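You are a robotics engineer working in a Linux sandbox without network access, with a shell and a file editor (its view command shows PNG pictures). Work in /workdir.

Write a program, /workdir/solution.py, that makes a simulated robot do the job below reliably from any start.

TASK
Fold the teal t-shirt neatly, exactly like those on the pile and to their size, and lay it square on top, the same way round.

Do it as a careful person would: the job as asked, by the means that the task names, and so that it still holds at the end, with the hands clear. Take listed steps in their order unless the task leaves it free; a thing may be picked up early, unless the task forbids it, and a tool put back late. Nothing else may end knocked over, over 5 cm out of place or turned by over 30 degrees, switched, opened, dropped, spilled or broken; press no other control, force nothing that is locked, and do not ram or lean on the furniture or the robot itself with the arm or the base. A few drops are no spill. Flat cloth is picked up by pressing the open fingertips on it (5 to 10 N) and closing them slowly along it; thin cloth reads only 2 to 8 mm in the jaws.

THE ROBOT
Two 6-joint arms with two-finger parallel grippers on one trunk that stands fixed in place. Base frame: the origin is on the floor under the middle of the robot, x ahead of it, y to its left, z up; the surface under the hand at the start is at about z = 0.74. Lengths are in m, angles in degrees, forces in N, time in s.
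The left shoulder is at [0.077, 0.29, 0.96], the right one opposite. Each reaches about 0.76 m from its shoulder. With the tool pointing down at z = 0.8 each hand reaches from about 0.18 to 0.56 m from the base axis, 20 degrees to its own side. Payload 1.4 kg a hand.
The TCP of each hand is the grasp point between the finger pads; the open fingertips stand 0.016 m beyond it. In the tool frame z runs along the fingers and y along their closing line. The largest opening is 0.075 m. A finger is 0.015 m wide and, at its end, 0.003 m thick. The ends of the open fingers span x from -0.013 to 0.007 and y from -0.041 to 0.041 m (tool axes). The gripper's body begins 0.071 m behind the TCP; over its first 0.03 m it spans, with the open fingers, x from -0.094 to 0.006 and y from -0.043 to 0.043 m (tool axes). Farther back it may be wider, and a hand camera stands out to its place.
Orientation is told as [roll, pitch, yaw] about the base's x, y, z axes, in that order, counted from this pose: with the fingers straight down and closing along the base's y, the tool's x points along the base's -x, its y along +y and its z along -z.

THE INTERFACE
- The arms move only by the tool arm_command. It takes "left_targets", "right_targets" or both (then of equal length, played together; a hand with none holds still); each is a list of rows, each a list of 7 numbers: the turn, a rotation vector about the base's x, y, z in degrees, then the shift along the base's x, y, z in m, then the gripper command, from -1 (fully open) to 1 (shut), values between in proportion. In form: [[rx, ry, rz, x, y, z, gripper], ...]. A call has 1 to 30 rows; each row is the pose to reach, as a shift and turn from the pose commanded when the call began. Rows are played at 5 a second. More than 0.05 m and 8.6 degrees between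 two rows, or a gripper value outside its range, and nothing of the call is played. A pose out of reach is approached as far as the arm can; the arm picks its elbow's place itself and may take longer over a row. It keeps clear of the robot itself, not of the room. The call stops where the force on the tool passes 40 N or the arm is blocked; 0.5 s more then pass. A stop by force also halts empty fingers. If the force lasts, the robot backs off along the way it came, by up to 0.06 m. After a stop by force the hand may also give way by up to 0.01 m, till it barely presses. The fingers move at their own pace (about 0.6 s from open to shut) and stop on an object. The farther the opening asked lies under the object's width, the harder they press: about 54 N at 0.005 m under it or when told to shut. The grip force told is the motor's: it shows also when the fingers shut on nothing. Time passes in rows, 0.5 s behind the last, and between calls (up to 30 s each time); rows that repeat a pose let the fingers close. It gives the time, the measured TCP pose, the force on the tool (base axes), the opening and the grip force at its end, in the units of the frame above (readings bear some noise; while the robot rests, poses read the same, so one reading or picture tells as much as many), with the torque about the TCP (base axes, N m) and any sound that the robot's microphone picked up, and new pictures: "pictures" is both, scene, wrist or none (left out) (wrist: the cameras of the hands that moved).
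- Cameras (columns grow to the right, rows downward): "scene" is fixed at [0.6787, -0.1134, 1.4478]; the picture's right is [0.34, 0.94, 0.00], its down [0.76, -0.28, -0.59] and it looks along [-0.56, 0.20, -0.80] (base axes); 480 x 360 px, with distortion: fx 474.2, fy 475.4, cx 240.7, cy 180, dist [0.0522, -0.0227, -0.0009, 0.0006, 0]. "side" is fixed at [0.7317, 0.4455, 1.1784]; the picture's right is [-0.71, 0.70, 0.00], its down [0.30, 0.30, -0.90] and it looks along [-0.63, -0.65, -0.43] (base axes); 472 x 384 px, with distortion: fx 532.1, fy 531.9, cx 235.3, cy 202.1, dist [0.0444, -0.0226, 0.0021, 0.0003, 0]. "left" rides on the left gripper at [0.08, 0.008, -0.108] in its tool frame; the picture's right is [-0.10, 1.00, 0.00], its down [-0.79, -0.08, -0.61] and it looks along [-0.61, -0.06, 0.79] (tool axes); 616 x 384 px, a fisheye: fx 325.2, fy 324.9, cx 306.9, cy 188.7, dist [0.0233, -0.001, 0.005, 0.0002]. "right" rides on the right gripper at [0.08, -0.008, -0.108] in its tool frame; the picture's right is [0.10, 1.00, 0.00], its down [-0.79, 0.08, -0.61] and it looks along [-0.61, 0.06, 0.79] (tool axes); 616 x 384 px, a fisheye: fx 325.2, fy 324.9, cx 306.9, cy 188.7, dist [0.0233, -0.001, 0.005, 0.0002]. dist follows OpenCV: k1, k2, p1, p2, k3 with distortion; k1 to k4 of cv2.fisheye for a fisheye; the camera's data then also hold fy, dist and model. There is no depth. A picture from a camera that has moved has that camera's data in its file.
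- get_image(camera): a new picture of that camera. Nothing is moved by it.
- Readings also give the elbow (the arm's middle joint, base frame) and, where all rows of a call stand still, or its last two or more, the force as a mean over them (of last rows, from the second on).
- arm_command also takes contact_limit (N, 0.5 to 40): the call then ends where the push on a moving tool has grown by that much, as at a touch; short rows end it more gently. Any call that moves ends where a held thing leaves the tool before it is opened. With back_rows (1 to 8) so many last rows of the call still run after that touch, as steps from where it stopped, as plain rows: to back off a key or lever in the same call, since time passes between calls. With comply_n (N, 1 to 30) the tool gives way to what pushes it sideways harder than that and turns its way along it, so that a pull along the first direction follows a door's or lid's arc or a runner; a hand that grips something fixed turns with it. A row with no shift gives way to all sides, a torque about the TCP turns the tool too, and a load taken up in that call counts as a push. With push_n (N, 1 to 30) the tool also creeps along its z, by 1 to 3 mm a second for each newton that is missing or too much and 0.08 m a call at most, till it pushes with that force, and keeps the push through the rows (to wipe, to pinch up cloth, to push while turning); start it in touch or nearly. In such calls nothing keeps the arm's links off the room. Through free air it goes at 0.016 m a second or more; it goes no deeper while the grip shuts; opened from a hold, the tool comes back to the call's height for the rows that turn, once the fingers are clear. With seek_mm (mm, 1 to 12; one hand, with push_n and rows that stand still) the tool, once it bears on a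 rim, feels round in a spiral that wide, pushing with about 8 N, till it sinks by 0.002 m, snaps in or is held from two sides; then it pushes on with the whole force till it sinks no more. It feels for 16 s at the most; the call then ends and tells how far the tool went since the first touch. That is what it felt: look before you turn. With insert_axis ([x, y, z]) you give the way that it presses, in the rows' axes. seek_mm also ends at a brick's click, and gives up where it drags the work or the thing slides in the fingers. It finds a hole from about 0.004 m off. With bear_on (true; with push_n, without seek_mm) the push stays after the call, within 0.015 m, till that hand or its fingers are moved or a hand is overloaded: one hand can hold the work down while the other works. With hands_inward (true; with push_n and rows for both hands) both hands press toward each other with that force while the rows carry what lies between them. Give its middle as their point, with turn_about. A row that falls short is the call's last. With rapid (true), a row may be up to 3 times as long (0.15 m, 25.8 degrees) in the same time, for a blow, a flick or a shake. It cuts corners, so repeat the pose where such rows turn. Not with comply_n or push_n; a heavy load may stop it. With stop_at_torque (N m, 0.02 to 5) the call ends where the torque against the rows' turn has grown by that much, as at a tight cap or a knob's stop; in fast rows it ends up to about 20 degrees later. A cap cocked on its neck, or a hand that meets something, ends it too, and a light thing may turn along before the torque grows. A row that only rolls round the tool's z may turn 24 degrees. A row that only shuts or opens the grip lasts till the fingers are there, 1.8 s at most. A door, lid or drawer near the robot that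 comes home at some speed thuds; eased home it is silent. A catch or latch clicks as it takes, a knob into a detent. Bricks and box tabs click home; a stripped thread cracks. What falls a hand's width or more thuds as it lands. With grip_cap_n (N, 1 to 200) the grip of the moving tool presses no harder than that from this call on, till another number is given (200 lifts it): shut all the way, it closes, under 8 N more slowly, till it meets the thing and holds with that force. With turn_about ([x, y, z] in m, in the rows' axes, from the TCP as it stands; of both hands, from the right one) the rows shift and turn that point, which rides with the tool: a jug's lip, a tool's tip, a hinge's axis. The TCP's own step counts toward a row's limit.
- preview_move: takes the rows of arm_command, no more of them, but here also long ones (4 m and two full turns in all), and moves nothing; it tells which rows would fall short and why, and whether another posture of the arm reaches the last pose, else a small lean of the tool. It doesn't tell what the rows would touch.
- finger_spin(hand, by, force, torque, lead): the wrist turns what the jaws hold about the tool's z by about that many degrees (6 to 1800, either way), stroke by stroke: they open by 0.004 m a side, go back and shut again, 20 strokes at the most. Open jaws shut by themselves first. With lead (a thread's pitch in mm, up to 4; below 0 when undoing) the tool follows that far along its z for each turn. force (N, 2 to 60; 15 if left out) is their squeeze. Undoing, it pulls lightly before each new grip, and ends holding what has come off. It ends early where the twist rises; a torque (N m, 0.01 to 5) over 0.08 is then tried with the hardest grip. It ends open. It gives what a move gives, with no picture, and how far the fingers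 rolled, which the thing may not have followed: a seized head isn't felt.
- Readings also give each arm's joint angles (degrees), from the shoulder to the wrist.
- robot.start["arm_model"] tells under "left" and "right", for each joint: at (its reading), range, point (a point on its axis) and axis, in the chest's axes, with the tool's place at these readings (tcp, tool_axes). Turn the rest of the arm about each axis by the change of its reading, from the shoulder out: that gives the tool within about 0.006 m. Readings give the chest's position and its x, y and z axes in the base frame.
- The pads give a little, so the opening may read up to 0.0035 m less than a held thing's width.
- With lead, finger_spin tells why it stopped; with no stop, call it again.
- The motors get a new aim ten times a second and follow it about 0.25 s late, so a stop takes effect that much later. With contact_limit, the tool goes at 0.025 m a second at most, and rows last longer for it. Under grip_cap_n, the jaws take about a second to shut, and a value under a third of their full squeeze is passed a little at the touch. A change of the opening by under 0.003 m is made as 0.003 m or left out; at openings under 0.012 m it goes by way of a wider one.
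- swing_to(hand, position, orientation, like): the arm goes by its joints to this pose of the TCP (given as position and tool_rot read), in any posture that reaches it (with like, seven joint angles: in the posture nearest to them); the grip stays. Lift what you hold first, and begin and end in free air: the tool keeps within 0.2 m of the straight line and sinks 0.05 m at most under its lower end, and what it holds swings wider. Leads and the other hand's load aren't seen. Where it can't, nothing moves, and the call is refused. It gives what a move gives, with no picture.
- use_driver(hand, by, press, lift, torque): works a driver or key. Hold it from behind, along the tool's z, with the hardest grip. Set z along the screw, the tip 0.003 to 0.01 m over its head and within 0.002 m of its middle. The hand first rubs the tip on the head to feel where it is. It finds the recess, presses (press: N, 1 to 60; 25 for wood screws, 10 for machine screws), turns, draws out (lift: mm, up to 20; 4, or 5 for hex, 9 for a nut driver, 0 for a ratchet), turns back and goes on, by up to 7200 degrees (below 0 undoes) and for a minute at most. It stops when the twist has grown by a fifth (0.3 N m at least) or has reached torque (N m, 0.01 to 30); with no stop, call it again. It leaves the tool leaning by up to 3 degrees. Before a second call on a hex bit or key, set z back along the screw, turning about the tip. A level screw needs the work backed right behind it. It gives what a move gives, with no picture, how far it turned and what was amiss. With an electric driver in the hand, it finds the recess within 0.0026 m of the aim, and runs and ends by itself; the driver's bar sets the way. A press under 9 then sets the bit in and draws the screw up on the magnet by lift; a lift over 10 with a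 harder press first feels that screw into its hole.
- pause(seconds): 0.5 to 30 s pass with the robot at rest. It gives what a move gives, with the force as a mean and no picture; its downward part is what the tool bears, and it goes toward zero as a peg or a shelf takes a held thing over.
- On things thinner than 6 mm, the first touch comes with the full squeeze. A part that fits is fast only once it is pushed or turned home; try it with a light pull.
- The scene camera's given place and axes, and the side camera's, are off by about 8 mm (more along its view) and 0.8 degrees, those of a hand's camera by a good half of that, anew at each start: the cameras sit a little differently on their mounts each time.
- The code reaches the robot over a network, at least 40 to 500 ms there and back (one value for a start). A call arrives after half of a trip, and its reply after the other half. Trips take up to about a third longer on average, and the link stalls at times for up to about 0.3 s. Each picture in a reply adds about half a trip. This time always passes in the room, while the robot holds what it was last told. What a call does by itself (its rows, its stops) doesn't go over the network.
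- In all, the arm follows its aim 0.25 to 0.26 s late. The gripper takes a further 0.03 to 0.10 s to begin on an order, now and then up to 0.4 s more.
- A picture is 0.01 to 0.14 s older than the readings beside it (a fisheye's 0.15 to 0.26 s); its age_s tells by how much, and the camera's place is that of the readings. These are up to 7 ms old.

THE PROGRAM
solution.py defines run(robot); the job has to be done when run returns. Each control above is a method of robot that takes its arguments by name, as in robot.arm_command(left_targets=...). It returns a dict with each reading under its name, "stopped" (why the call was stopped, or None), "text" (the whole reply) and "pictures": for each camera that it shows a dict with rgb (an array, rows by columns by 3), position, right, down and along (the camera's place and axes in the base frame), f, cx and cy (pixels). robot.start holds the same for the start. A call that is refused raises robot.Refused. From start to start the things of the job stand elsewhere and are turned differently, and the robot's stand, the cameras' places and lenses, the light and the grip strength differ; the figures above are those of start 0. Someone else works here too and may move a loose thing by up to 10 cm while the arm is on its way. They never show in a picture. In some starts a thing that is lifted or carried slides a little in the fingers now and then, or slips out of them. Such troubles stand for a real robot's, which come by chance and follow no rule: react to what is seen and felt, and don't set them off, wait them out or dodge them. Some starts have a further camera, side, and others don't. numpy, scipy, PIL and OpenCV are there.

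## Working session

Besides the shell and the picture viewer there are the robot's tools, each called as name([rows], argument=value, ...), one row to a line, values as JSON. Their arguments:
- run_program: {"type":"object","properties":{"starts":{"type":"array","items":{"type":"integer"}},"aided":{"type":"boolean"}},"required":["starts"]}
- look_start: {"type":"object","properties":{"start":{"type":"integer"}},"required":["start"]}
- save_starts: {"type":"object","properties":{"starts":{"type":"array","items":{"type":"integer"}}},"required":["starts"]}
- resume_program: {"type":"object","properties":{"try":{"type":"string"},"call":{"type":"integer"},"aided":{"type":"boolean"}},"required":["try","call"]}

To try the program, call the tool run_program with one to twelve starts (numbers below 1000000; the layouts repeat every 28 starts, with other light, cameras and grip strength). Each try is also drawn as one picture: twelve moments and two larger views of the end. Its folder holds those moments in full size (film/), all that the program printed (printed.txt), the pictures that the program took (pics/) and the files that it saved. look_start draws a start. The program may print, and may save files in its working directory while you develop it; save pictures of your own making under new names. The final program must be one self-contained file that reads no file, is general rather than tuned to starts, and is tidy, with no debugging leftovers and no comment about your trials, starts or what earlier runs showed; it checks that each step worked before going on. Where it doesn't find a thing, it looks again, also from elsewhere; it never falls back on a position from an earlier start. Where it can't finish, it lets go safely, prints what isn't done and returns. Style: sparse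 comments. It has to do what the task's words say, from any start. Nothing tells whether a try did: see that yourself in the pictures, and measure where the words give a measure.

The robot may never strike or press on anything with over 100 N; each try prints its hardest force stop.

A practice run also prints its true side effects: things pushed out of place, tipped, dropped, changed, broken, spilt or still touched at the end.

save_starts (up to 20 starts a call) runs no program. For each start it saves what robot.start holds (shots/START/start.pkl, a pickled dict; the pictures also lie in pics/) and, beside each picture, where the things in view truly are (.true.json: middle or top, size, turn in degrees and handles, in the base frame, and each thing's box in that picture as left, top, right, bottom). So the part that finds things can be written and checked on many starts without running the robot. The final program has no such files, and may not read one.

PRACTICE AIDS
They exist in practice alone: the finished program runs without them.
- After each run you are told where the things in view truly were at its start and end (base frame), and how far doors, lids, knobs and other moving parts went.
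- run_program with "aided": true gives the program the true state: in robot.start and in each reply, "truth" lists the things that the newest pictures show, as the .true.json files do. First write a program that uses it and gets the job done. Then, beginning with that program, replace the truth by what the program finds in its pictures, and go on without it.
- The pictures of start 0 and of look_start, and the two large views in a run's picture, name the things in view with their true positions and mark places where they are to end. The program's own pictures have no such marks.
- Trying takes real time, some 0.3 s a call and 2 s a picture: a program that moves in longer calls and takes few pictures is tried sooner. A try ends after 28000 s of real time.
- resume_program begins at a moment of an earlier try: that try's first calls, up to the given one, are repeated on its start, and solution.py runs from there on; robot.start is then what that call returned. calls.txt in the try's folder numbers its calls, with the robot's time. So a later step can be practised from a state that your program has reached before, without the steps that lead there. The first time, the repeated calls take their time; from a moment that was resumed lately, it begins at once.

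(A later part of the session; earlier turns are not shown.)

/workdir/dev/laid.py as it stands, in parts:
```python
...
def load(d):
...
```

run_program(starts=[1008,1013,1014,1015,1017,1018,1020,1021,1022,1025,1027,1028])

```text
start 1008: the program ran to its end; ended at 314 s after 99 calls; force stops 0; side effects: none; picture: runs/046_start1008/film.png
truly, at the start (base frame, m): teal t-shirt middle [0.448, 0.027, 0.742], its own corners (two of the hem, then the upper outer ends) [[0.228, -0.155, 0.742], [0.206, 0.178, 0.742], [0.546, 0.287, 0.743], [0.58, -0.217, 0.743]], the middle of its top edge [0.65, 0.041, 0.742], 100% lying open; folded teal t-shirt middle [0.368, -0.428, 0.792], turned -64.0 degrees; folded teal t-shirt middle [0.378, -0.43, 0.771], turned -63.0 degrees; folded teal t-shirt middle [0.37, -0.428, 0.75], turned -66.0 degrees
truly, at the end (base frame, m): teal t-shirt middle [0.358, -0.426, 0.817], its own corners (two of the hem, then the upper outer ends) [[0.441, -0.37, 0.814], [0.439, -0.386, 0.815], [0.388, -0.379, 0.816], [0.427, -0.445, 0.817]], the middle of its top edge [0.461, -0.385, 0.815], 25% lying open; folded teal t-shirt middle [0.368, -0.428, 0.792], turned -64.0 degrees; folded teal t-shirt middle [0.378, -0.43, 0.771], turned -63.0 degrees; folded teal t-shirt middle [0.37, -0.428, 0.75], turned -66.0 degrees
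The t-shirt lies folded on the pile.

start 1013: the program ran to its end; ended at 248 s after 91 calls; force stops 0; side effects: none; picture: runs/046_start1013/film.png
truly, at the start (base frame, m): teal t-shirt middle [0.485, 0.113, 0.742], its own corners (two of the hem, then the upper outer ends) [[0.255, -0.056, 0.742], [0.252, 0.277, 0.742], [0.597, 0.366, 0.743], [0.602, -0.139, 0.743]], the middle of its top edge [0.688, 0.115, 0.742], 100% lying open; folded teal t-shirt middle [0.334, -0.321, 0.792], turned -74.0 degrees; folded teal t-shirt middle [0.345, -0.319, 0.771], turned -72.0 degrees; folded teal t-shirt middle [0.338, -0.313, 0.75], turned -75.0 degrees
truly, at the end (base frame, m): teal t-shirt middle [0.32, -0.318, 0.816], its own corners (two of the hem, then the upper outer ends) [[0.416, -0.284, 0.808], [0.442, -0.304, 0.814], [0.336, -0.283, 0.819], [0.373, -0.345, 0.813]], the middle of its top edge [0.422, -0.288, 0.821], 26% lying open; folded teal t-shirt middle [0.334, -0.321, 0.792], turned -74.0 degrees; folded teal t-shirt middle [0.345, -0.319, 0.771], turned -72.0 degrees; folded teal t-shirt middle [0.338, -0.313, 0.75], turned -75.0 degrees
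The t-shirt lies folded on the pile.

start 1014: the program ran to its end; ended at 279 s after 98 calls; force stops 0; side effects: none; picture: runs/046_start1014/film.png
truly, at the start (base frame, m): teal t-shirt middle [0.513, -0.094, 0.742], its own corners (two of the hem, then the upper outer ends) [[0.283, -0.263, 0.742], [0.28, 0.07, 0.742], [0.625, 0.16, 0.743], [0.631, -0.345, 0.743]], the middle of its top edge [0.716, -0.092, 0.742], 100% lying open; folded teal t-shirt middle [0.525, -0.467, 0.792], turned -84.0 degrees; folded teal t-shirt middle [0.538, -0.463, 0.771], turned -83.0 degrees; folded teal t-shirt middle [0.531, -0.46, 0.75], turned -86.0 degrees
truly, at the end (base frame, m): teal t-shirt middle [0.517, -0.459, 0.816], its own corners (two of the hem, then the upper outer ends) [[0.617, -0.442, 0.817], [0.636, -0.47, 0.821], [0.536, -0.426, 0.816], [0.571, -0.501, 0.814]], the middle of its top edge [0.62, -0.442, 0.823], 25% lying open; folded teal t-shirt middle [0.525, -0.467, 0.792], turned -84.0 degrees; folded teal t-shirt middle [0.538, -0.463, 0.771], turned -83.0 degrees; folded teal t-shirt middle [0.531, -0.46, 0.75], turned -86.0 degrees
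The t-shirt lies folded on the pile.

start 1015: the program ran to its end; ended at 270 s after 100 calls; force stops 0; side effects: none; picture: runs/046_start1015/film.png
truly, at the start (base frame, m): teal t-shirt middle [0.464, 0.093, 0.742], its own corners (two of the hem, then the upper outer ends) [[0.279, -0.124, 0.742], [0.199, 0.199, 0.742], [0.515, 0.366, 0.743], [0.636, -0.124, 0.743]], the middle of its top edge [0.661, 0.142, 0.742], 100% lying open; folded teal t-shirt middle [0.432, -0.331, 0.792], turned -116.0 degrees; folded teal t-shirt middle [0.438, -0.334, 0.771], turned -115.0 degrees; folded teal t-shirt middle [0.435, -0.325, 0.75], turned -117.0 degrees
truly, at the end (base frame, m): teal t-shirt middle [0.415, -0.318, 0.819], its own corners (two of the hem, then the upper outer ends) [[0.498, -0.348, 0.809], [0.481, -0.389, 0.804], [0.482, -0.317, 0.817], [0.439, -0.383, 0.818]], the middle of its top edge [0.511, -0.365, 0.806], 25% lying open; folded teal t-shirt middle [0.432, -0.331, 0.792], turned -116.0 degrees; folded teal t-shirt middle [0.438, -0.334, 0.771], turned -115.0 degrees; folded teal t-shirt middle [0.435, -0.325, 0.75], turned -117.0 degrees
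The t-shirt lies folded on the pile.

start 1017: the program ran to its end; ended at 285 s after 99 calls; force stops 0; side effects: none; picture: runs/046_start1017/film.png
truly, at the start (base frame, m): teal t-shirt middle [0.464, 0.131, 0.742], its own corners (two of the hem, then the upper outer ends) [[0.25, -0.057, 0.742], [0.218, 0.275, 0.742], [0.554, 0.394, 0.743], [0.603, -0.109, 0.743]], the middle of its top edge [0.666, 0.151, 0.742], 100% lying open; folded teal t-shirt middle [0.523, -0.334, 0.792], turned -98.0 degrees; folded teal t-shirt middle [0.533, -0.343, 0.771], turned -97.0 degrees; folded teal t-shirt middle [0.527, -0.338, 0.75], turned -100.0 degrees
truly, at the end (base frame, m): teal t-shirt middle [0.514, -0.327, 0.818], its own corners (two of the hem, then the upper outer ends) [[0.621, -0.323, 0.809], [0.59, -0.364, 0.804], [0.564, -0.306, 0.816], [0.557, -0.393, 0.822]], the middle of its top edge [0.615, -0.352, 0.812], 24% lying open; folded teal t-shirt middle [0.523, -0.334, 0.792], turned -98.0 degrees; folded teal t-shirt middle [0.533, -0.343, 0.771], turned -97.0 degrees; folded teal t-shirt middle [0.527, -0.338, 0.75], turned -100.0 degrees
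The t-shirt lies folded on the pile.

start 1018: the program ran to its end; ended at 262 s after 93 calls; force stops 0; side effects: none; picture: runs/046_start1018/film.png
truly, at the start (base frame, m): teal t-shirt middle [0.484, 0.074, 0.742], its own corners (two of the hem, then the upper outer ends) [[0.213, -0.015, 0.742], [0.313, 0.302, 0.742], [0.669, 0.28, 0.743], [0.517, -0.201, 0.743]], the middle of its top edge [0.677, 0.013, 0.742], 100% lying open; folded teal t-shirt middle [0.34, -0.431, 0.792], turned -76.0 degrees; folded teal t-shirt middle [0.351, -0.427, 0.771], turned -75.0 degrees; folded teal t-shirt middle [0.344, -0.422, 0.75], turned -77.0 degrees
truly, at the end (base frame, m): teal t-shirt middle [0.324, -0.425, 0.817], its own corners (two of the hem, then the upper outer ends) [[0.413, -0.41, 0.81], [0.431, -0.404, 0.809], [0.35, -0.391, 0.815], [0.381, -0.469, 0.817]], the middle of its top edge [0.426, -0.392, 0.811], 25% lying open; folded teal t-shirt middle [0.34, -0.431, 0.792], turned -76.0 degrees; folded teal t-shirt middle [0.351, -0.427, 0.771], turned -75.0 degrees; folded teal t-shirt middle [0.344, -0.422, 0.75], turned -77.0 degrees
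The t-shirt lies folded on the pile.

start 1020: the program ran to its end; ended at 255 s after 92 calls; force stops 0; side effects: none; picture: runs/046_start1020/film.png
truly, at the start (base frame, m): teal t-shirt middle [0.48, -0.055, 0.742], its own corners (two of the hem, then the upper outer ends) [[0.252, -0.227, 0.742], [0.245, 0.106, 0.742], [0.589, 0.2, 0.743], [0.601, -0.305, 0.742]], the middle of its top edge [0.683, -0.051, 0.742], 100% lying open; folded teal t-shirt middle [0.416, -0.481, 0.792], turned -84.0 degrees; folded teal t-shirt middle [0.428, -0.476, 0.771], turned -83.0 degrees; folded teal t-shirt middle [0.422, -0.473, 0.75], turned -85.0 degrees
truly, at the end (base frame, m): teal t-shirt middle [0.402, -0.483, 0.817], its own corners (two of the hem, then the upper outer ends) [[0.495, -0.459, 0.815], [0.508, -0.495, 0.807], [0.443, -0.433, 0.821], [0.463, -0.525, 0.815]], the middle of its top edge [0.512, -0.48, 0.806], 27% lying open; folded teal t-shirt middle [0.416, -0.481, 0.792], turned -84.0 degrees; folded teal t-shirt middle [0.428, -0.476, 0.771], turned -83.0 degrees; folded teal t-shirt middle [0.422, -0.473, 0.75], turned -85.0 degrees
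The t-shirt lies folded on the pile.

start 1021: the program ran to its end; ended at 311 s after 105 calls; force stops 0; side effects: none; picture: runs/046_start1021/film.png
truly, at the start (base frame, m): teal t-shirt middle [0.474, 0.005, 0.742], its own corners (two of the hem, then the upper outer ends) [[0.231, -0.144, 0.742], [0.255, 0.188, 0.742], [0.607, 0.249, 0.743], [0.57, -0.255, 0.743]], the middle of its top edge [0.676, -0.009, 0.742], 100% lying open; folded teal t-shirt middle [0.479, -0.452, 0.792], turned -64.0 degrees; folded teal t-shirt middle [0.489, -0.453, 0.771], turned -63.0 degrees; folded teal t-shirt middle [0.481, -0.451, 0.75], turned -65.0 degrees
truly, at the end (base frame, m): teal t-shirt middle [0.474, -0.449, 0.817], its own corners (two of the hem, then the upper outer ends) [[0.549, -0.383, 0.809], [0.579, -0.399, 0.821], [0.497, -0.41, 0.825], [0.544, -0.487, 0.81]], the middle of its top edge [0.562, -0.404, 0.833], 24% lying open; folded teal t-shirt middle [0.479, -0.452, 0.792], turned -64.0 degrees; folded teal t-shirt middle [0.489, -0.453, 0.771], turned -63.0 degrees; folded teal t-shirt middle [0.481, -0.451, 0.75], turned -65.0 degrees
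The t-shirt lies folded on the pile.

start 1022: the program ran to its end; ended at 261 s after 92 calls; force stops 0; side effects: none; picture: runs/046_start1022/film.png
truly, at the start (base frame, m): teal t-shirt middle [0.477, -0.042, 0.742], its own corners (two of the hem, then the upper outer ends) [[0.26, -0.227, 0.742], [0.232, 0.105, 0.742], [0.571, 0.219, 0.743], [0.613, -0.284, 0.743]], the middle of its top edge [0.679, -0.025, 0.742], 100% lying open; folded teal t-shirt middle [0.459, -0.471, 0.792], turned -96.0 degrees; folded teal t-shirt middle [0.469, -0.478, 0.771], turned -95.0 degrees; folded teal t-shirt middle [0.463, -0.474, 0.75], turned -98.0 degrees
truly, at the end (base frame, m): teal t-shirt middle [0.448, -0.462, 0.818], its own corners (two of the hem, then the upper outer ends) [[0.54, -0.47, 0.815], [0.55, -0.473, 0.816], [0.485, -0.433, 0.818], [0.485, -0.526, 0.812]], the middle of its top edge [0.559, -0.47, 0.815], 25% lying open; folded teal t-shirt middle [0.459, -0.471, 0.792], turned -96.0 degrees; folded teal t-shirt middle [0.469, -0.478, 0.771], turned -95.0 degrees; folded teal t-shirt middle [0.463, -0.474, 0.75], turned -98.0 degrees
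The t-shirt lies folded on the pile.

start 1025: the program ran to its end; ended at 303 s after 99 calls; force stops 0; side effects: none; picture: runs/046_start1025/film.png
truly, at the start (base frame, m): teal t-shirt middle [0.448, 0.002, 0.742], its own corners (two of the hem, then the upper outer ends) [[0.203, -0.143, 0.742], [0.232, 0.189, 0.742], [0.585, 0.243, 0.743], [0.54, -0.259, 0.743]], the middle of its top edge [0.65, -0.016, 0.742], 100% lying open; folded teal t-shirt middle [0.407, -0.444, 0.792], turned -76.0 degrees; folded teal t-shirt middle [0.419, -0.44, 0.771], turned -75.0 degrees; folded teal t-shirt middle [0.412, -0.434, 0.75], turned -77.0 degrees
truly, at the end (base frame, m): teal t-shirt middle [0.387, -0.447, 0.817], its own corners (two of the hem, then the upper outer ends) [[0.486, -0.418, 0.816], [0.504, -0.442, 0.818], [0.406, -0.418, 0.82], [0.448, -0.495, 0.812]], the middle of its top edge [0.492, -0.419, 0.822], 25% lying open; folded teal t-shirt middle [0.406, -0.444, 0.792], turned -76.0 degrees; folded teal t-shirt middle [0.418, -0.44, 0.771], turned -75.0 degrees; folded teal t-shirt middle [0.411, -0.435, 0.75], turned -77.0 degrees
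The t-shirt lies folded on the pile.

start 1027: the program ran to its end; ended at 314 s after 100 calls; force stops 0; side effects: none; picture: runs/046_start1027/film.png
truly, at the start (base frame, m): teal t-shirt middle [0.486, -0.007, 0.742], its own corners (two of the hem, then the upper outer ends) [[0.239, -0.149, 0.742], [0.273, 0.182, 0.742], [0.626, 0.233, 0.743], [0.575, -0.27, 0.743]], the middle of its top edge [0.688, -0.027, 0.742], 100% lying open; folded teal t-shirt middle [0.295, -0.397, 0.792], turned -90.0 degrees; folded teal t-shirt middle [0.308, -0.398, 0.771], turned -89.0 degrees; folded teal t-shirt middle [0.3, -0.395, 0.75], turned -91.0 degrees
truly, at the end (base frame, m): teal t-shirt middle [0.277, -0.395, 0.819], its own corners (two of the hem, then the upper outer ends) [[0.355, -0.365, 0.81], [0.383, -0.39, 0.807], [0.299, -0.355, 0.82], [0.337, -0.459, 0.805]], the middle of its top edge [0.382, -0.389, 0.823], 22% lying open; folded teal t-shirt middle [0.295, -0.397, 0.792], turned -90.0 degrees; folded teal t-shirt middle [0.308, -0.398, 0.771], turned -89.0 degrees; folded teal t-shirt middle [0.3, -0.395, 0.75], turned -91.0 degrees
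The t-shirt lies folded on the pile.

start 1028: the program ran to its end; ended at 296 s after 99 calls; force stops 0; side effects: none; picture: runs/046_start1028/film.png
truly, at the start (base frame, m): teal t-shirt middle [0.458, 0.11, 0.742], its own corners (two of the hem, then the upper outer ends) [[0.201, -0.013, 0.742], [0.259, 0.314, 0.742], [0.615, 0.338, 0.743], [0.527, -0.159, 0.743]], the middle of its top edge [0.658, 0.074, 0.742], 100% lying open; folded teal t-shirt middle [0.356, -0.314, 0.792], turned -99.0 degrees; folded teal t-shirt middle [0.366, -0.323, 0.771], turned -98.0 degrees; folded teal t-shirt middle [0.36, -0.318, 0.75], turned -100.0 degrees
truly, at the end (base frame, m): teal t-shirt middle [0.355, -0.31, 0.817], its own corners (two of the hem, then the upper outer ends) [[0.456, -0.327, 0.817], [0.448, -0.339, 0.808], [0.407, -0.297, 0.82], [0.387, -0.369, 0.812]], the middle of its top edge [0.462, -0.317, 0.82], 25% lying open; folded teal t-shirt middle [0.356, -0.314, 0.792], turned -99.0 degrees; folded teal t-shirt middle [0.366, -0.323, 0.771], turned -98.0 degrees; folded teal t-shirt middle [0.36, -0.318, 0.75], turned -100.0 degrees
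The t-shirt lies folded on the pile.
```

```bash
cd /workdir/dev && cp ../solution.py old/final_046.py && cat > un.py <<'E'
import sys,numpy as np
for l in sys.stdin:
    a=[float(x) for x in l.split()]
    if not a: continue
    n,m,k,p,y=int(a[0]),np.array(a[1:3]),np.array(a[3:5]),np.array(a[5:7]),np.radians(a[7]+90)
    R=np.array([[np.cos(y),np.sin(y)],[-np.sin(y),np.cos(y)]]);m,k=R@(m-p),R@(k-p)
    print(n,'middle',m.round(),'neck',k.round(),'heading %.0f'%np.degrees(np.arctan2(*(k-m)[::-1])))
E
python3 un.py <<'E'
1008 358 -426 461 -385 368 -428 -64
1013 320 -318 422 -288 334 -321 -74
1014 517 -459 620 -442 525 -467 -84
1015 415 -318 511 -365 432 -331 -116
1017 514 -327 615 -352 523 -334 -98
1018 324 -425 426 -392 340 -431 -76
1020 402 -483 512 -480 416 -481 -84
1021 474 -449 562 -404 479 -452 -64
1022 448 -462 559 -470 459 -471 -96
1025 387 -447 492 -419 406 -444 -76
1027 277 -395 382 -389 295 -397 -90
1028 355 -310 462 -317 356 -314 -99
E
ls ../runs/046_start1008/pics | tail -5; python3 -c "
import cv2;print(cv2.imread('/workdir/runs/046_start1008/film.png').shape)"
```

```text
1008 middle [-8.  6.] neck [102.  -2.] heading -4
1013 middle [-13.   7.] neck [94.  7.] heading 0
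1014 middle [-7.  9.] neck [97. 15.] heading 3
1015 middle [-21.   4.] neck [86.  4.] heading -0
1017 middle [-10.   6.] neck [94. -5.] heading -6
1018 middle [-14.  10.] neck [93. 17.] heading 4
1020 middle [-14.  -1.] neck [96. -9.] heading -4
1021 middle [-3.  5.] neck [96.  7.] heading 1
1022 middle [-12.   8.] neck [99. 11.] heading 2
1025 middle [-19.   2.] neck [89.  3.] heading 1
1027 middle [-18.   2.] neck [87.  8.] heading 3
1028 middle [-2.  4.] neck [105.  14.] heading 5
119_left.png
127_right.json
127_right.png
129_right.json
129_right.png
(1000, 1280, 3)
```

View /workdir/runs/046_start1027/film.png

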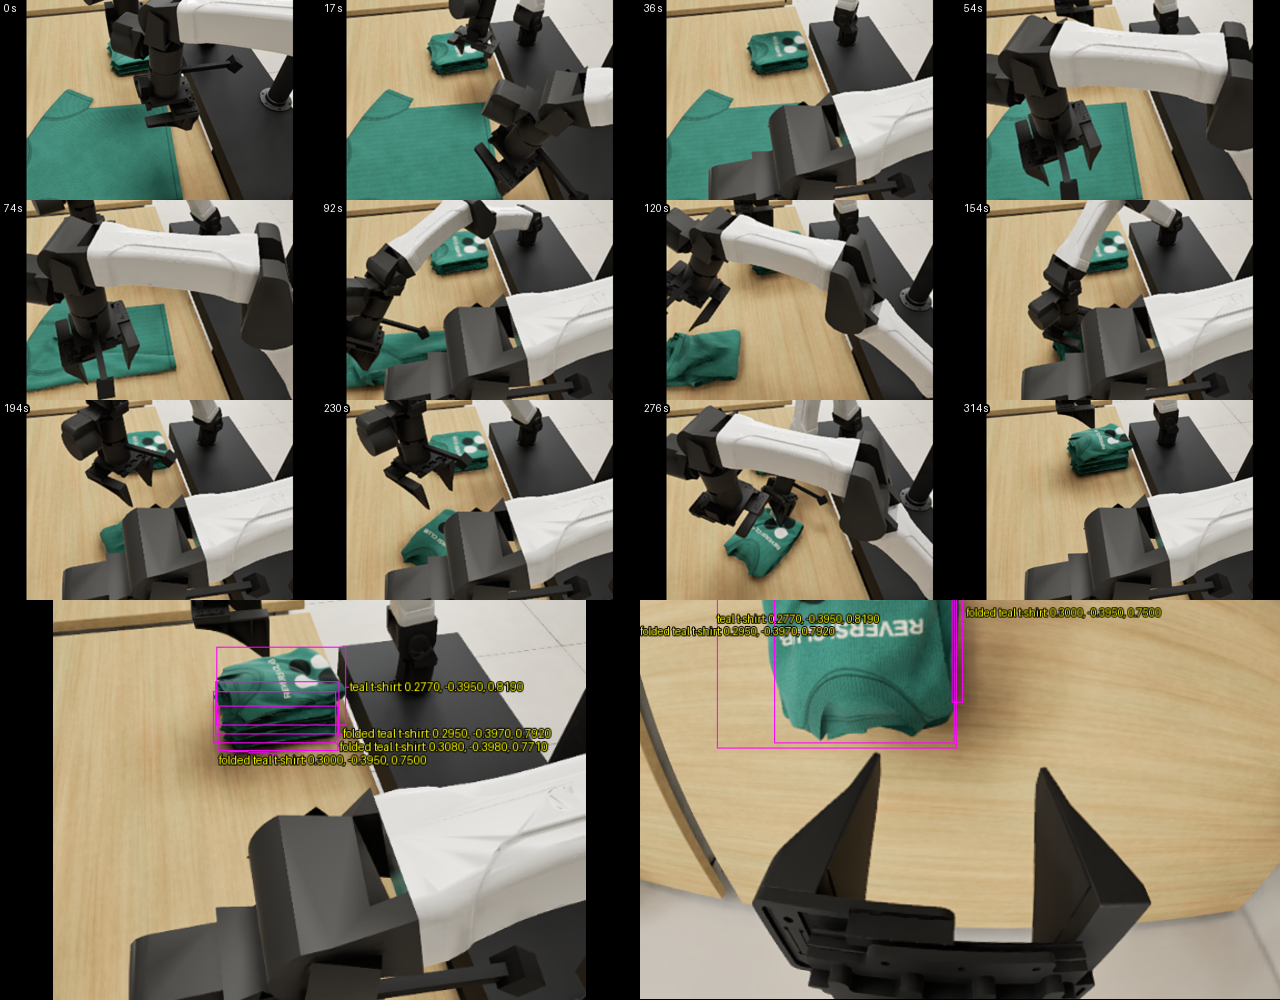

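```bash
cd /workdir/dev && cat ../runs/046_start1008/pics/129_right.json | head -50 | tr -d ' \n'; echo; cat replay.py; cat piles.txt | head -5; ls ../runs/046_start1008 ../runs/046_start1008/pics | tr '\n' ' '
```

```text
{"position":[0.388,-0.3492,1.138],"right":[0.949,-0.3133,0.0357],"down":[-0.2835,-0.7986,0.5308],"along":[-0.1378,-0.5138,-0.8468],"f":325.2,"cx":306.9,"cy":188.7,"fy":324.9,"dist":[0.0233,-0.001,0.005,0.0002],"model":"fisheye","age_s":0.198}
import pickle,glob,sys,time
exec(''.join(open('/workdir/dev/'+n).read() for n in ('core.py','motion.py','survey.py','pile.py')))
np.set_printoptions(suppress=True,linewidth=200,precision=1)
def load(d):
    log=pickle.load(open(d+'/log.pkl','rb'));st=log[0][2];arms={h:Arm(st,h) for h in HANDS}
    R=[r for _,_,r in log if r.get('pictures')]
    mk=lambda rs:[View(r,arms[h]) for r in rs for h in HANDS if h in r['pictures']]
    V=mk(R[:6]);shirt,_=find_shape(V[:2],PATTERN,np.radians(np.arange(-30,30,6)))
    S=[(v,0,camera_over_shirt(v,shirt)) for v in V];(shirt,),w=calibrate(arms,[s for s in S if s[2]],[shirt])
    return log,arms,shirt,[mk([r]) for r in R]
def ptruth(log):
    t=max([t for _,_,r in log for t in r.get('truth') or [] if t['name'].startswith('folded')],key=lambda t:t['centre'][2])
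    return Frame(*t['centre'][:2],np.radians(t['yaw']+90))
0(.368,-.428,-64) 1(.385,-.306,-118) 2(.562,-.273,-106) 3(.345,-.4,-115) 4(.398,-.348,-78) 5(.334,-.321,-74) 6(.525,-.467,-84) 7(.432,-.331,-116) 8(.505,-.303,-98) 9(.523,-.334,-98) 10(.34,-.431,-76) 11(.4,-.312,-107) 12(.416,-.481,-84) 13(.479,-.452,-64) 14(.459,-.471,-96) 15(.399,-.346,-87) 16(.559,-.318,-67) 17(.407,-.444,-76) 18(.435,-.43,-65) 19(.295,-.397,-90) 20(.356,-.314,-99) 21(.482,-.425,-104) 22(.488,-.308,-85) 23(.377,-.344,-91) 24(.476,-.351,-117) 25(.469,-.533,-109) 26(.401,-.319,-110) 27(.453,-.531,-67)../runs/046_start1008: calls.txt film film.png pics printed.txt solution.py  ../runs/046_start1008/pics: 000_left.json 000_left.png 000_right.json 000_right.png 000_scene.json 000_scene.png 000_side.json 000_side.png 002_left.json 002_left.png 002_right.json 002_right.png 005_left.json 005_left.png 005_right.json 005_right.png 007_left.json 007_left.png 007_right.json 007_right.png 010_left.json 010_left.png 010_right.json 010_right.png 013_left.json 013_left.png 013_right.json 013_right.png 016_left.json 016_left.png 016_right.json 016_right.png 020_right.json 020_right.png 023_right.json 023_right.png 028_left.json 028_left.png 028_right.json 028_right.png 031_left.json 031_left.png 031_right.json 031_right.png 036_left.json 036_left.png 036_right.json 036_right.png 040_left.json 040_left.png 049_left.json 049_left.png 049_right.json 049_right.png 053_right.json 053_right.png 061_left.json 061_left.png 061_right.json 061_right.png 064_left.json 064_left.png 064_right.json 064_right.png 072_left.json 072_left.png 075_left.json 075_left.png 077_left.json 077_left.png 086_right.json 086_right.png 088_right.json 088_right.png 092_left.json 092_left.png 092_right.json 092_right.png 099_right.json 099_right.png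 102_right.json 102_right.png 104_right.json 104_right.png 107_right.json 107_right.png 109_right.json 109_right.png 116_left.json 116_left.png 119_left.json 119_left.png 127_right.json 127_right.png 129_right.json 129_right.png 
```

```bash
cd /workdir/dev && cat > ends.py <<'E'
import sys,glob,json,re,os,cv2,numpy as np
R=sys.argv[1];PL={int(a):(float(b),float(c),float(d)) for a,b,c,d in re.findall(r'(\d+)\(([^,]+),([^,]+),([^)]+)\)',open('piles.txt').read())}
def rect(f,pl,z):
    c=json.load(open(f[:-3]+'json'));im=cv2.imread(f);a=np.radians(pl[2]+90)
    u,v=np.meshgrid(np.arange(.16,-.16,-.001),np.arange(.14,-.14,-.001),indexing='ij')
    P=np.dstack([pl[0]+u*np.cos(a)-v*np.sin(a),pl[1]+u*np.sin(a)+v*np.cos(a),u*0+z])-c['position']
    L=P@np.array([c['right'],c['down'],c['along']]).T;r=np.linalg.norm(L[...,:2],axis=2);t=np.arctan2(r,L[...,2])
    k=t*np.polyval(np.r_[c['dist'][::-1],1],t*t)/r
    return cv2.remap(im,np.float32(L[...,0]*k*c['f']+c['cx']),np.float32(L[...,1]*k*c['fy']+c['cy']),cv2.INTER_LINEAR)
def outline(im):
    b,g,r=np.moveaxis(cv2.GaussianBlur(im.astype(np.float32),(0,0),1),2,0);m=np.uint8((g-r>.16*(g+r)+3)&(g>.85*b))
    m=cv2.morphologyEx(m,cv2.MORPH_OPEN,np.ones((3,3)))
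    return cv2.convexHull(max(cv2.findContours(m,cv2.RETR_EXTERNAL,cv2.CHAIN_APPROX_NONE)[0],key=cv2.contourArea))
ims=[]
for d in sorted(glob.glob(f'/workdir/runs/{R}_start*'),key=lambda d:int(d.split('start')[1])):
    n=int(d.split('start')[1]);pl=PL[n%28];F=sorted(glob.glob(d+'/pics/*_right.png'));row=[]
    for b,a in((F[-4],F[-2]),(F[-3],F[-1])):
        A=rect(a,pl,.813);cv2.polylines(A,[outline(rect(b,pl,.793))],True,(0,0,255),1);row.append(A)
    im=np.hstack(row);cv2.putText(im,str(n),(3,18),0,.7,(0,0,255),2);ims.append(im)
while len(ims)%4: ims.append(ims[0]*0)
cv2.imwrite('/tmp/g.png',np.vstack([np.hstack(ims[i:i+4]) for i in range(0,len(ims),4)]))
E
python3 ends.py 046
```

```text
Traceback (most recent call last):
  File "/workdir/dev/ends.py", line 18, in <module>
    A=rect(a,pl,.813);cv2.polylines(A,[outline(rect(b,pl,.793))],True,(0,0,255),1);row.append(A)
                                       ~~~~~~~^^^^^^^^^^^^^^^^^
  File "/workdir/dev/ends.py", line 13, in outline
    return cv2.convexHull(max(cv2.findContours(m,cv2.RETR_EXTERNAL,cv2.CHAIN_APPROX_NONE)[0],key=cv2.contourArea))
                          ~~~^^^^^^^^^^^^^^^^^^^^^^^^^^^^^^^^^^^^^^^^^^^^^^^^^^^^^^^^^^^^^^^^^^^^^^^^^^^^^^^^^^^^
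ValueError: max() iterable argument is empty
```

View /tmp/g.png

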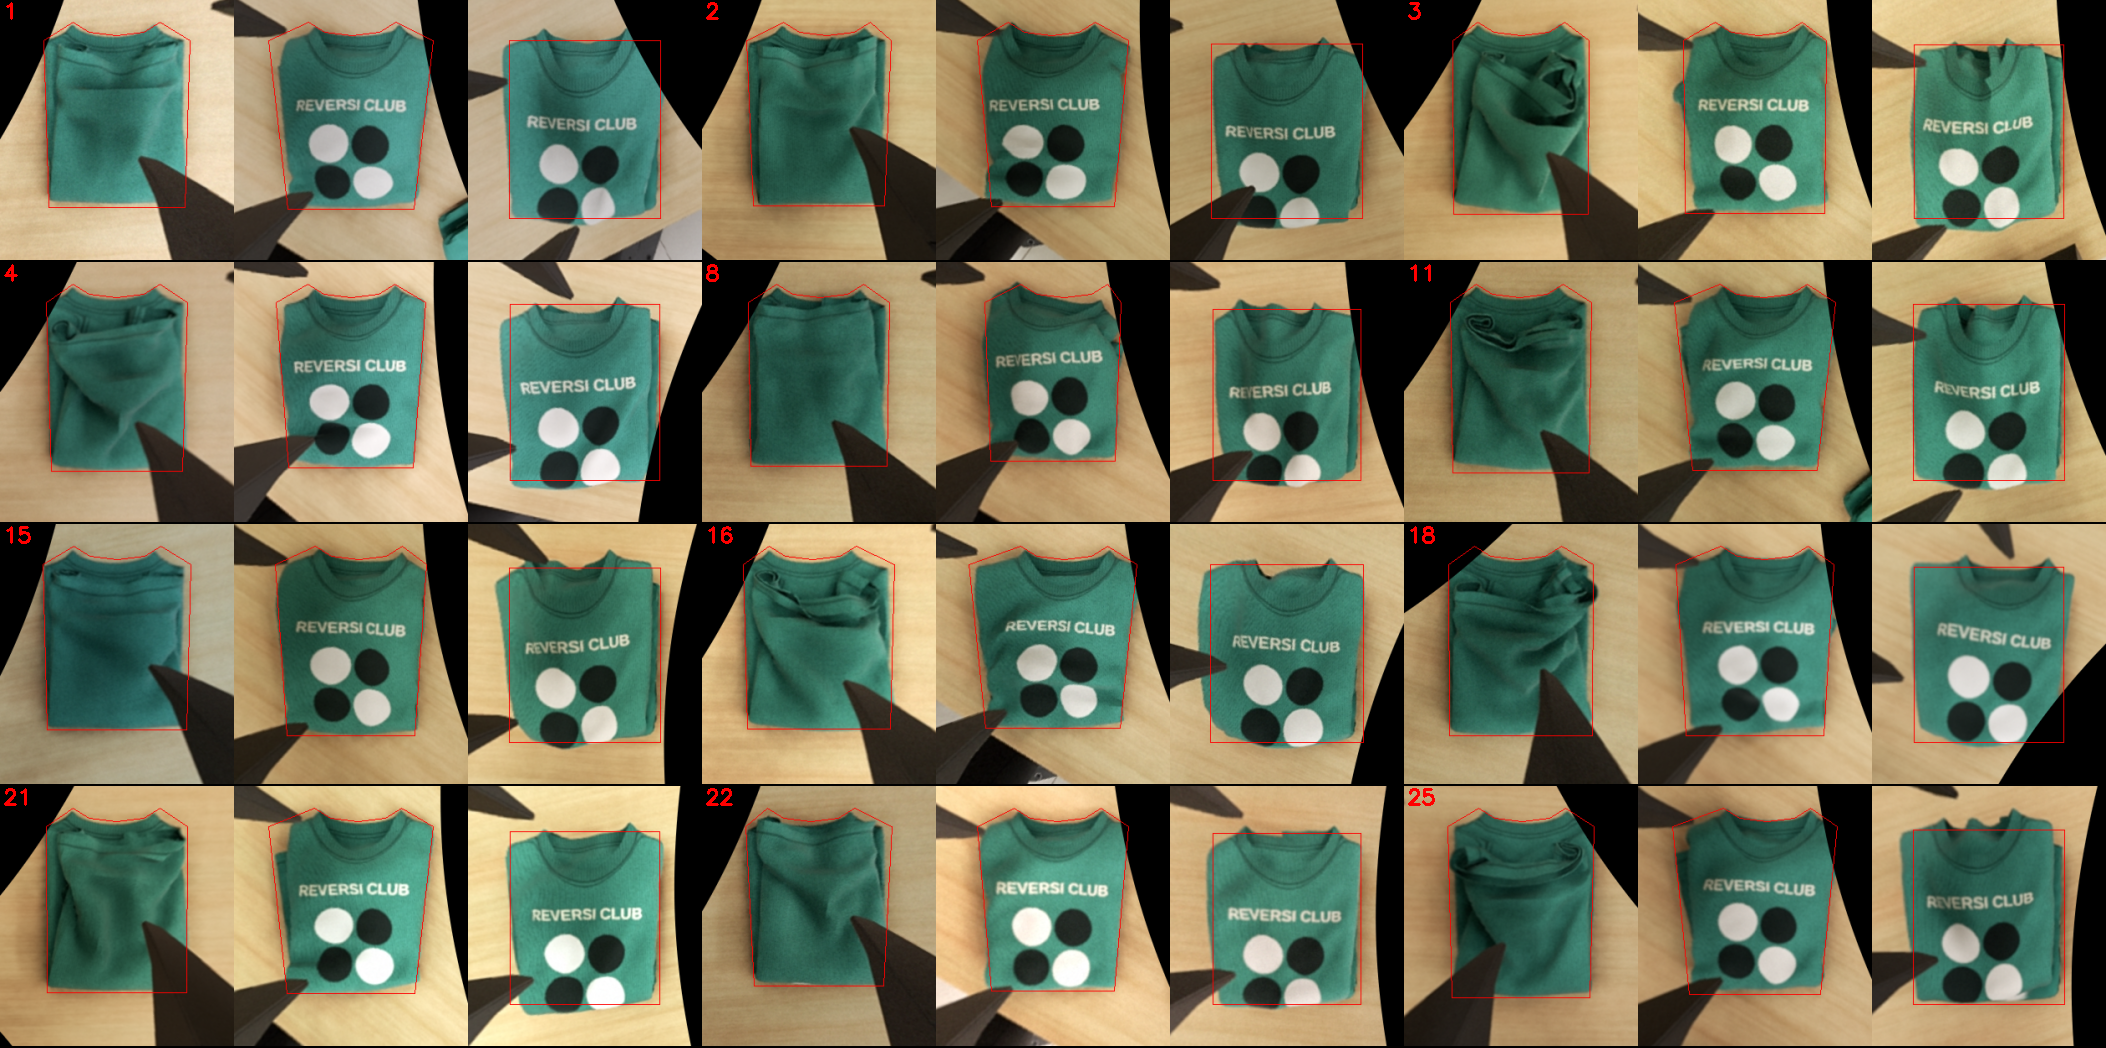

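```bash
cd /workdir/dev && sed -i 's/((F\[-4\],F\[-2\]),(F\[-3\],F\[-1\]))/((F[-5],F[-2]),(F[-4],F[-1]))/' ends.py && python3 ends.py 046 && echo ok
```

```text
ok
```

View /tmp/g.png

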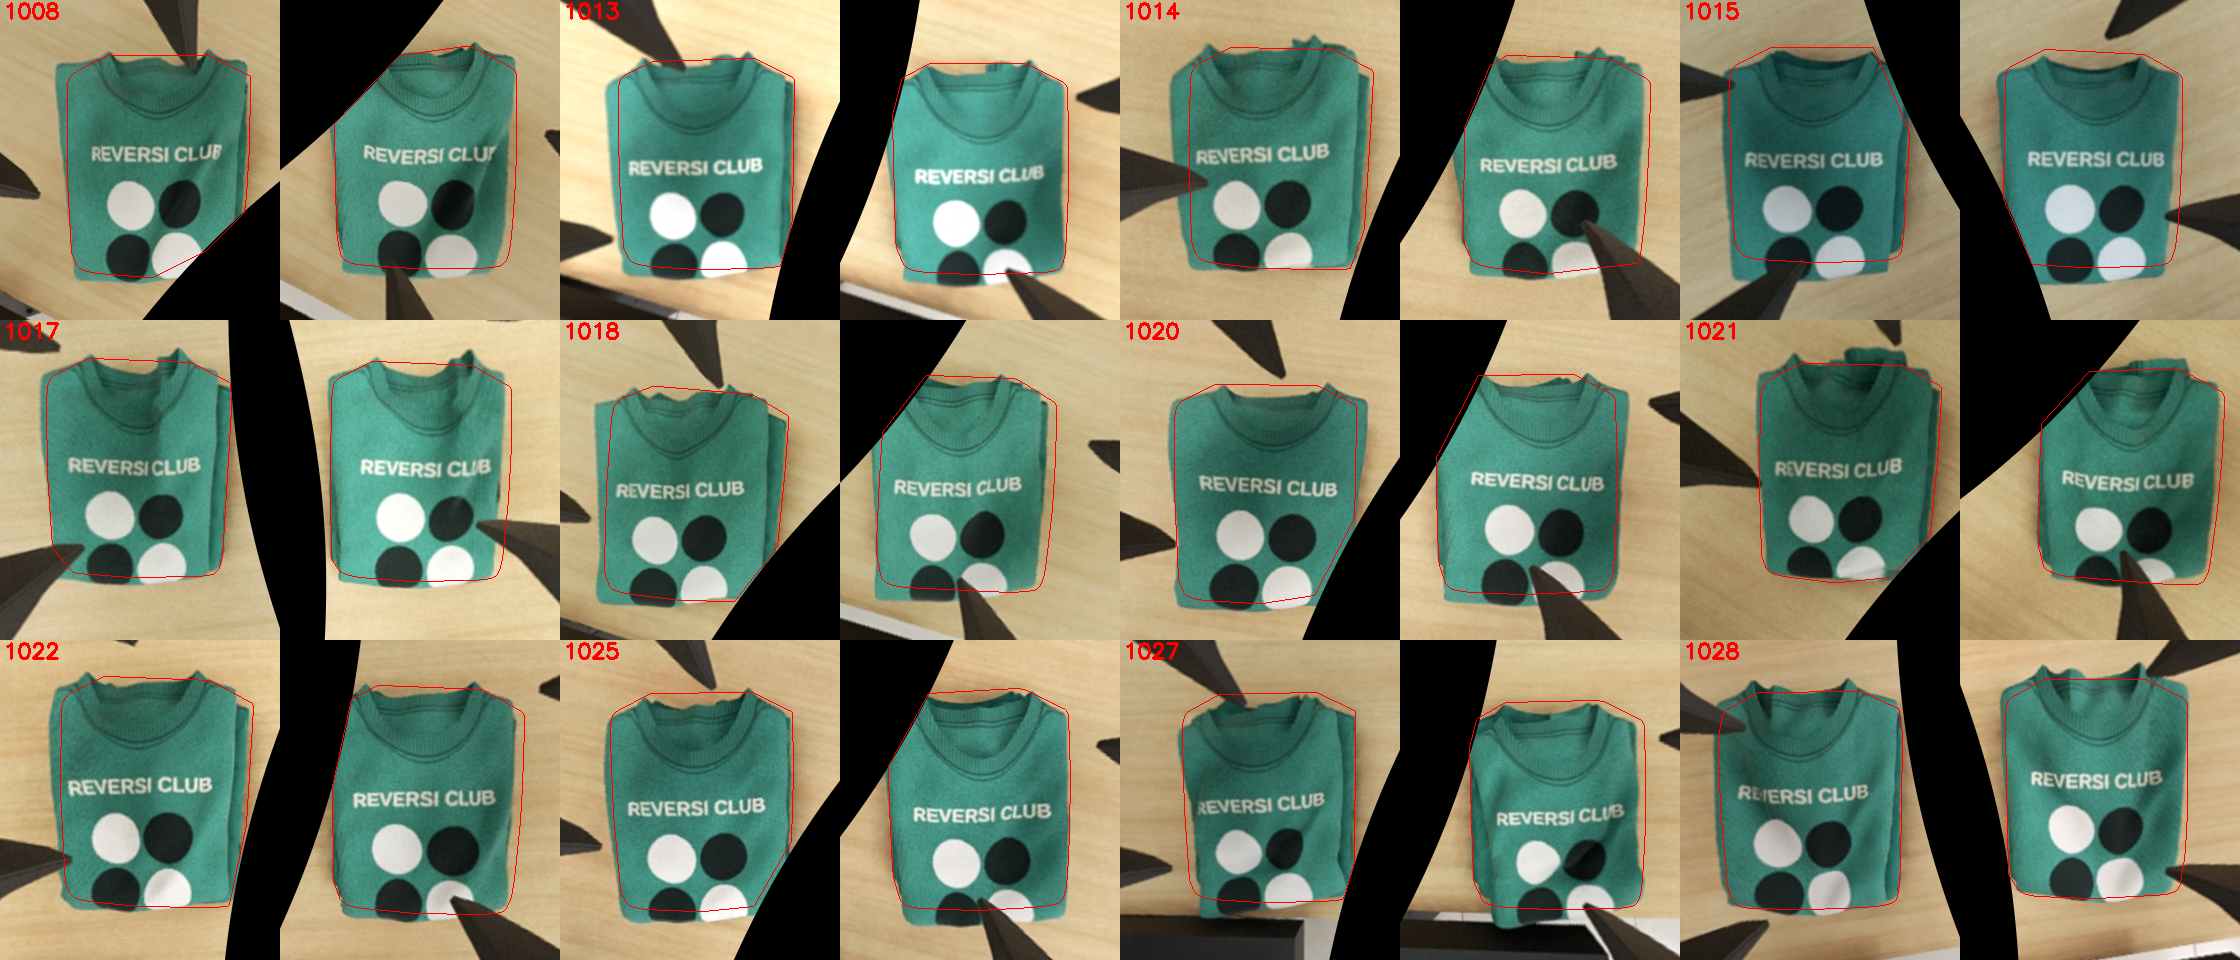

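```bash
cd /workdir/dev && python3 - <<'E'
import glob,re,numpy as np,pickle
for R in('041','045'):
    C=[]
    for d in sorted(glob.glob(f'/workdir/runs/{R}_start*'),key=lambda d:int(d.split('start')[1])):
        T=open(d+'/trace.txt').read()
        z=[(k[0],round((float(v)-(.802 if k=='end top' else .74))*1e3)) for k,v in re.findall(r'TRUE (strip|packet|up|end top) (\S+)',T)]
        m=re.search(r'TRUE end top (\S+) c (\[.*?\]) neck (\[.*?\])',T);C.append(eval(m[2])+eval(m[3]))
        if R=='045': print(d.split('start')[1],' '.join('%s%d'%k for k in z),m[2],m[3])
    print(R,np.mean(C,0).round(1),np.std(C,0).round(1))
E
python3 - <<'E'
import cv2,glob,numpy as np
ims=[cv2.resize(cv2.imread(f'/workdir/runs/046_start{n}/film.png')[600:,:640][0:260,120:480],None,fx=1.4,fy=1.4) for n in(1008,1013,1015,1018,1021,1025,1027,1028)]
cv2.imwrite('/tmp/a.png',np.vstack([np.hstack(ims[:4]),np.hstack(ims[4:])]))
E
```

```text
041 [-12.5   2.2  94.1   0.3] [6.3 2.2 6.4 6.6]
1 s31 p43 p41 u41 e37 [-3, 4] [101, 0]
2 s31 p40 p40 u41 e39 [-15, -1] [91, 9]
3 s30 p59 p54 p50 u40 e49 [-16, 7] [83, 2]
4 s26 p50 p47 u44 e38 [-17, 7] [93, 12]
8 s36 p39 p39 u55 e48 [-11, 0] [99, 9]
11 s28 p47 p45 u39 e46 [-11, 2] [97, 5]
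15 s26 p43 p38 u40 e42 [-4, 7] [101, 17]
16 s29 p49 p42 u37 e42 [-9, 7] [98, -1]
18 s33 p47 p44 u37 e46 [-7, 2] [103, -18]
21 s29 p46 p44 u41 e37 [-13, 0] [93, -2]
22 s28 p44 p40 u42 e35 [-10, 6] [95, -5]
25 s26 p48 p46 u39 e47 [2, 10] [110, 13]
045 [-9.5  4.2 97.   3.4] [5.5 3.4 6.5 9.2]
```

View /tmp/a.png

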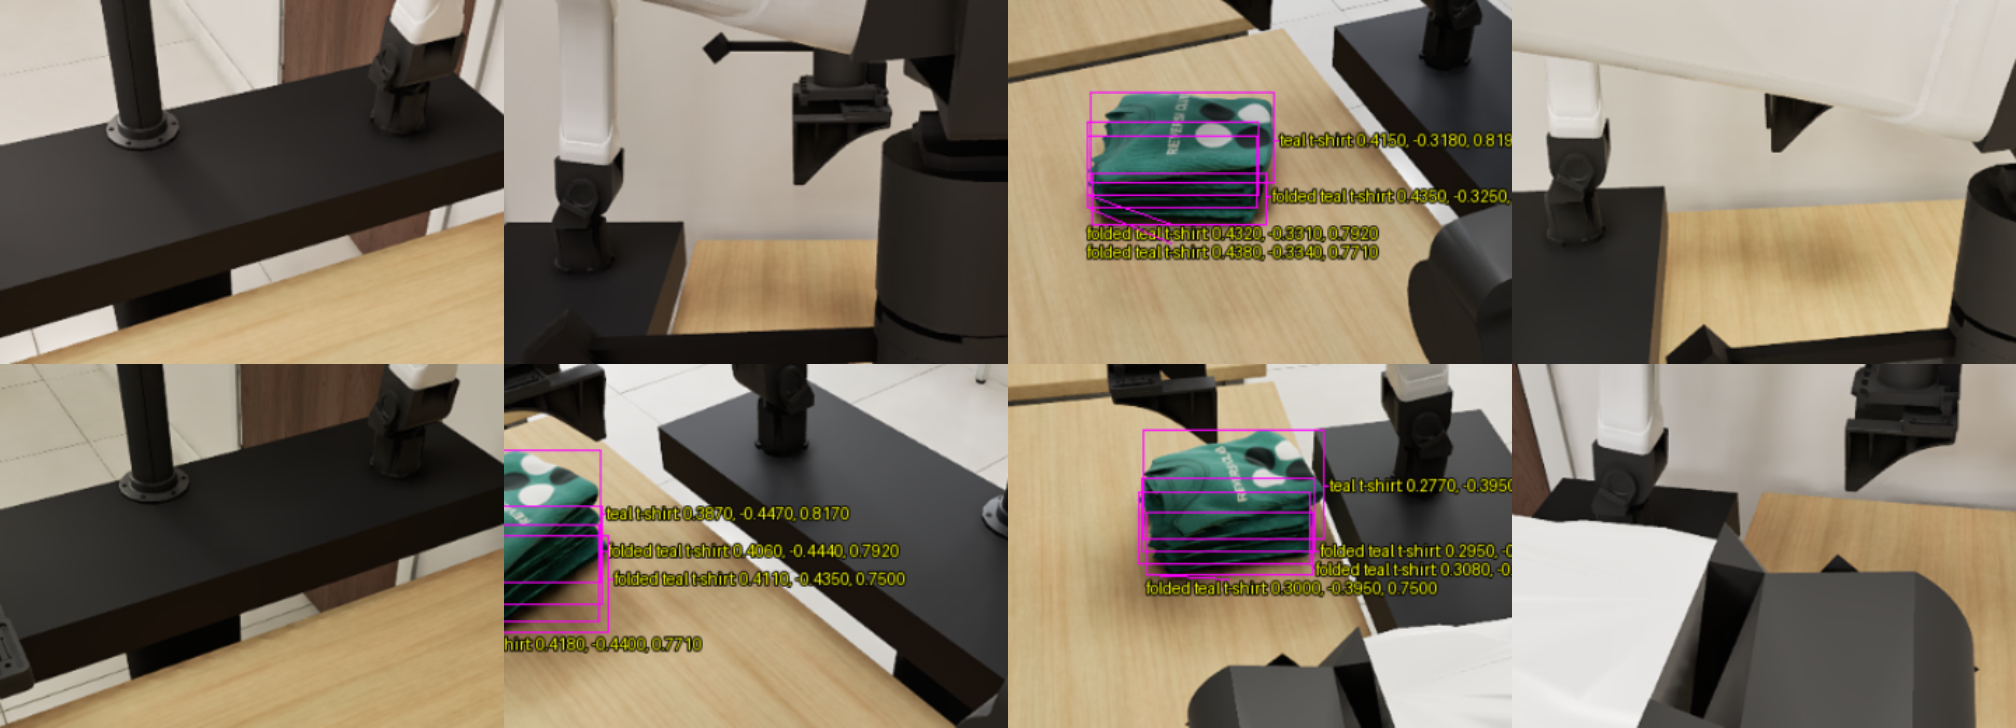

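```bash
cd /workdir/dev && ls -t old | head -30 | tr '\n' ' '; grep -l "errors.pkl" *.py old/*.py; cat e13.py | cut -c1-220; for n in 3 11 8 25; do tail -12 ../runs/045_start$n/trace.txt | cut -c1-130 | grep "^#" | head -3;  tail -1 ../runs/045_start$n/calls.txt; done
```

```text
final_046.py job_045.py job_042.py job_038.py job_037.py job_035.py alt_030.py job_030.py job_028.py survey_026.py job_026.py alt_026.py alt_025.py alt_024.py job_023.py job_022.py job_021.py job_020.py t8.py t7.py t6.py t5.py t4.py t3.py t2.py t1.py survey.py seg.py reach.py motion.py hem.py
hooks.py
laid.py
ori.py
st.py
stg.py

def experiment(raw):
    RAW.append(raw);robot=Robot(raw);h='right';import re
    robot.travel({h:Aim([0.36,-0.35,0.95],TOOL_DOWN)})
    first=True
    for y in (-0.05,-0.35,-0.5):
      for yaw in (90,-90):
        for z in (0.765,0.82,0.86,0.91):
            out=[]
            for tilt in (0,15,35,55):
                f=Frame(0,y,np.radians(25 if y>-0.1 else 0));A=lambda x,z:Aim([x,y,z],f.tool(yaw,0),0.035).tilted(-f.axes[:,1],tilt)
                aims=[robot.aims[h].toward(A(0.36,0.95),0.5),A(0.36,0.95),A(0.36,z)]+[A(x,z) for x in np.arange(0.3,0.095,-0.01)]
                rows=[{h:(robot.arms[h].solve(a.tcp,a.axes)[0],a)} for a in aims]
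                r=raw.r.preview_move(**robot.targets(rows));t=r['text']
                if first: note(list(r),t[:700]);first=False
                m=re.search(r'row (\d+): the arm would meet the robot',t)
                out.append('%.2f'%aims[int(m[1])-1].tip[0] if m else '--')
            note(y,yaw,z,out)
#104 arm_command t=284.2 wall 1  | r n7 [0.33, -0.412, 1.026] F[-3, 1, -2] w75.0 g0
#105 arm_command t=285.2 wall 2  | r n2 [0.33, -0.412, 1.026] F[-2, 1, -1] w75.0 g0
#106 arm_command t=290.6 wall 3  | r n24 [0.348, -0.378, 1.031] F[1, 0, 1] w75.0 g0
110 299.0 s get_image
#95 arm_command t=257.4 wall 2  | r n8 [0.386, -0.333, 1.024] F[-4, 0, -3] w74.9 g0
#96 arm_command t=258.4 wall 2  | r n2 [0.386, -0.333, 1.024] F[-2, 1, -1] w74.9 g0
#97 arm_command t=263.9 wall 4  | r n24 [0.401, -0.3, 1.024] F[1, 0, 0] w74.9 g0
101 272.0 s get_image
#95 arm_command t=264.8 wall 2  | r n9 [0.486, -0.321, 1.029] F[-6, -1, -4] w74.8 g0
#96 arm_command t=265.8 wall 2  | r n2 [0.486, -0.321, 1.029] F[-3, 0, 0] w74.8 g0
#97 arm_command t=271.4 wall 5  | r n24 [0.496, -0.285, 1.03] F[3, 0, 2] w74.8 g0
101 279.9 s get_image
#95 arm_command t=282.0 wall 2  | r n23 [0.452, -0.546, 1.031] F[-4, 1, -4] w75.1 g0
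#96 arm_command t=283.2 wall 1  | r n2 [0.452, -0.546, 1.031] F[-4, 0, -2] w75.1 g0
#97 arm_command t=288.9 wall 2  | r n24 [0.466, -0.513, 1.022] F[-4, 3, -4] w75.1 g0
101 298.3 s get_image
```

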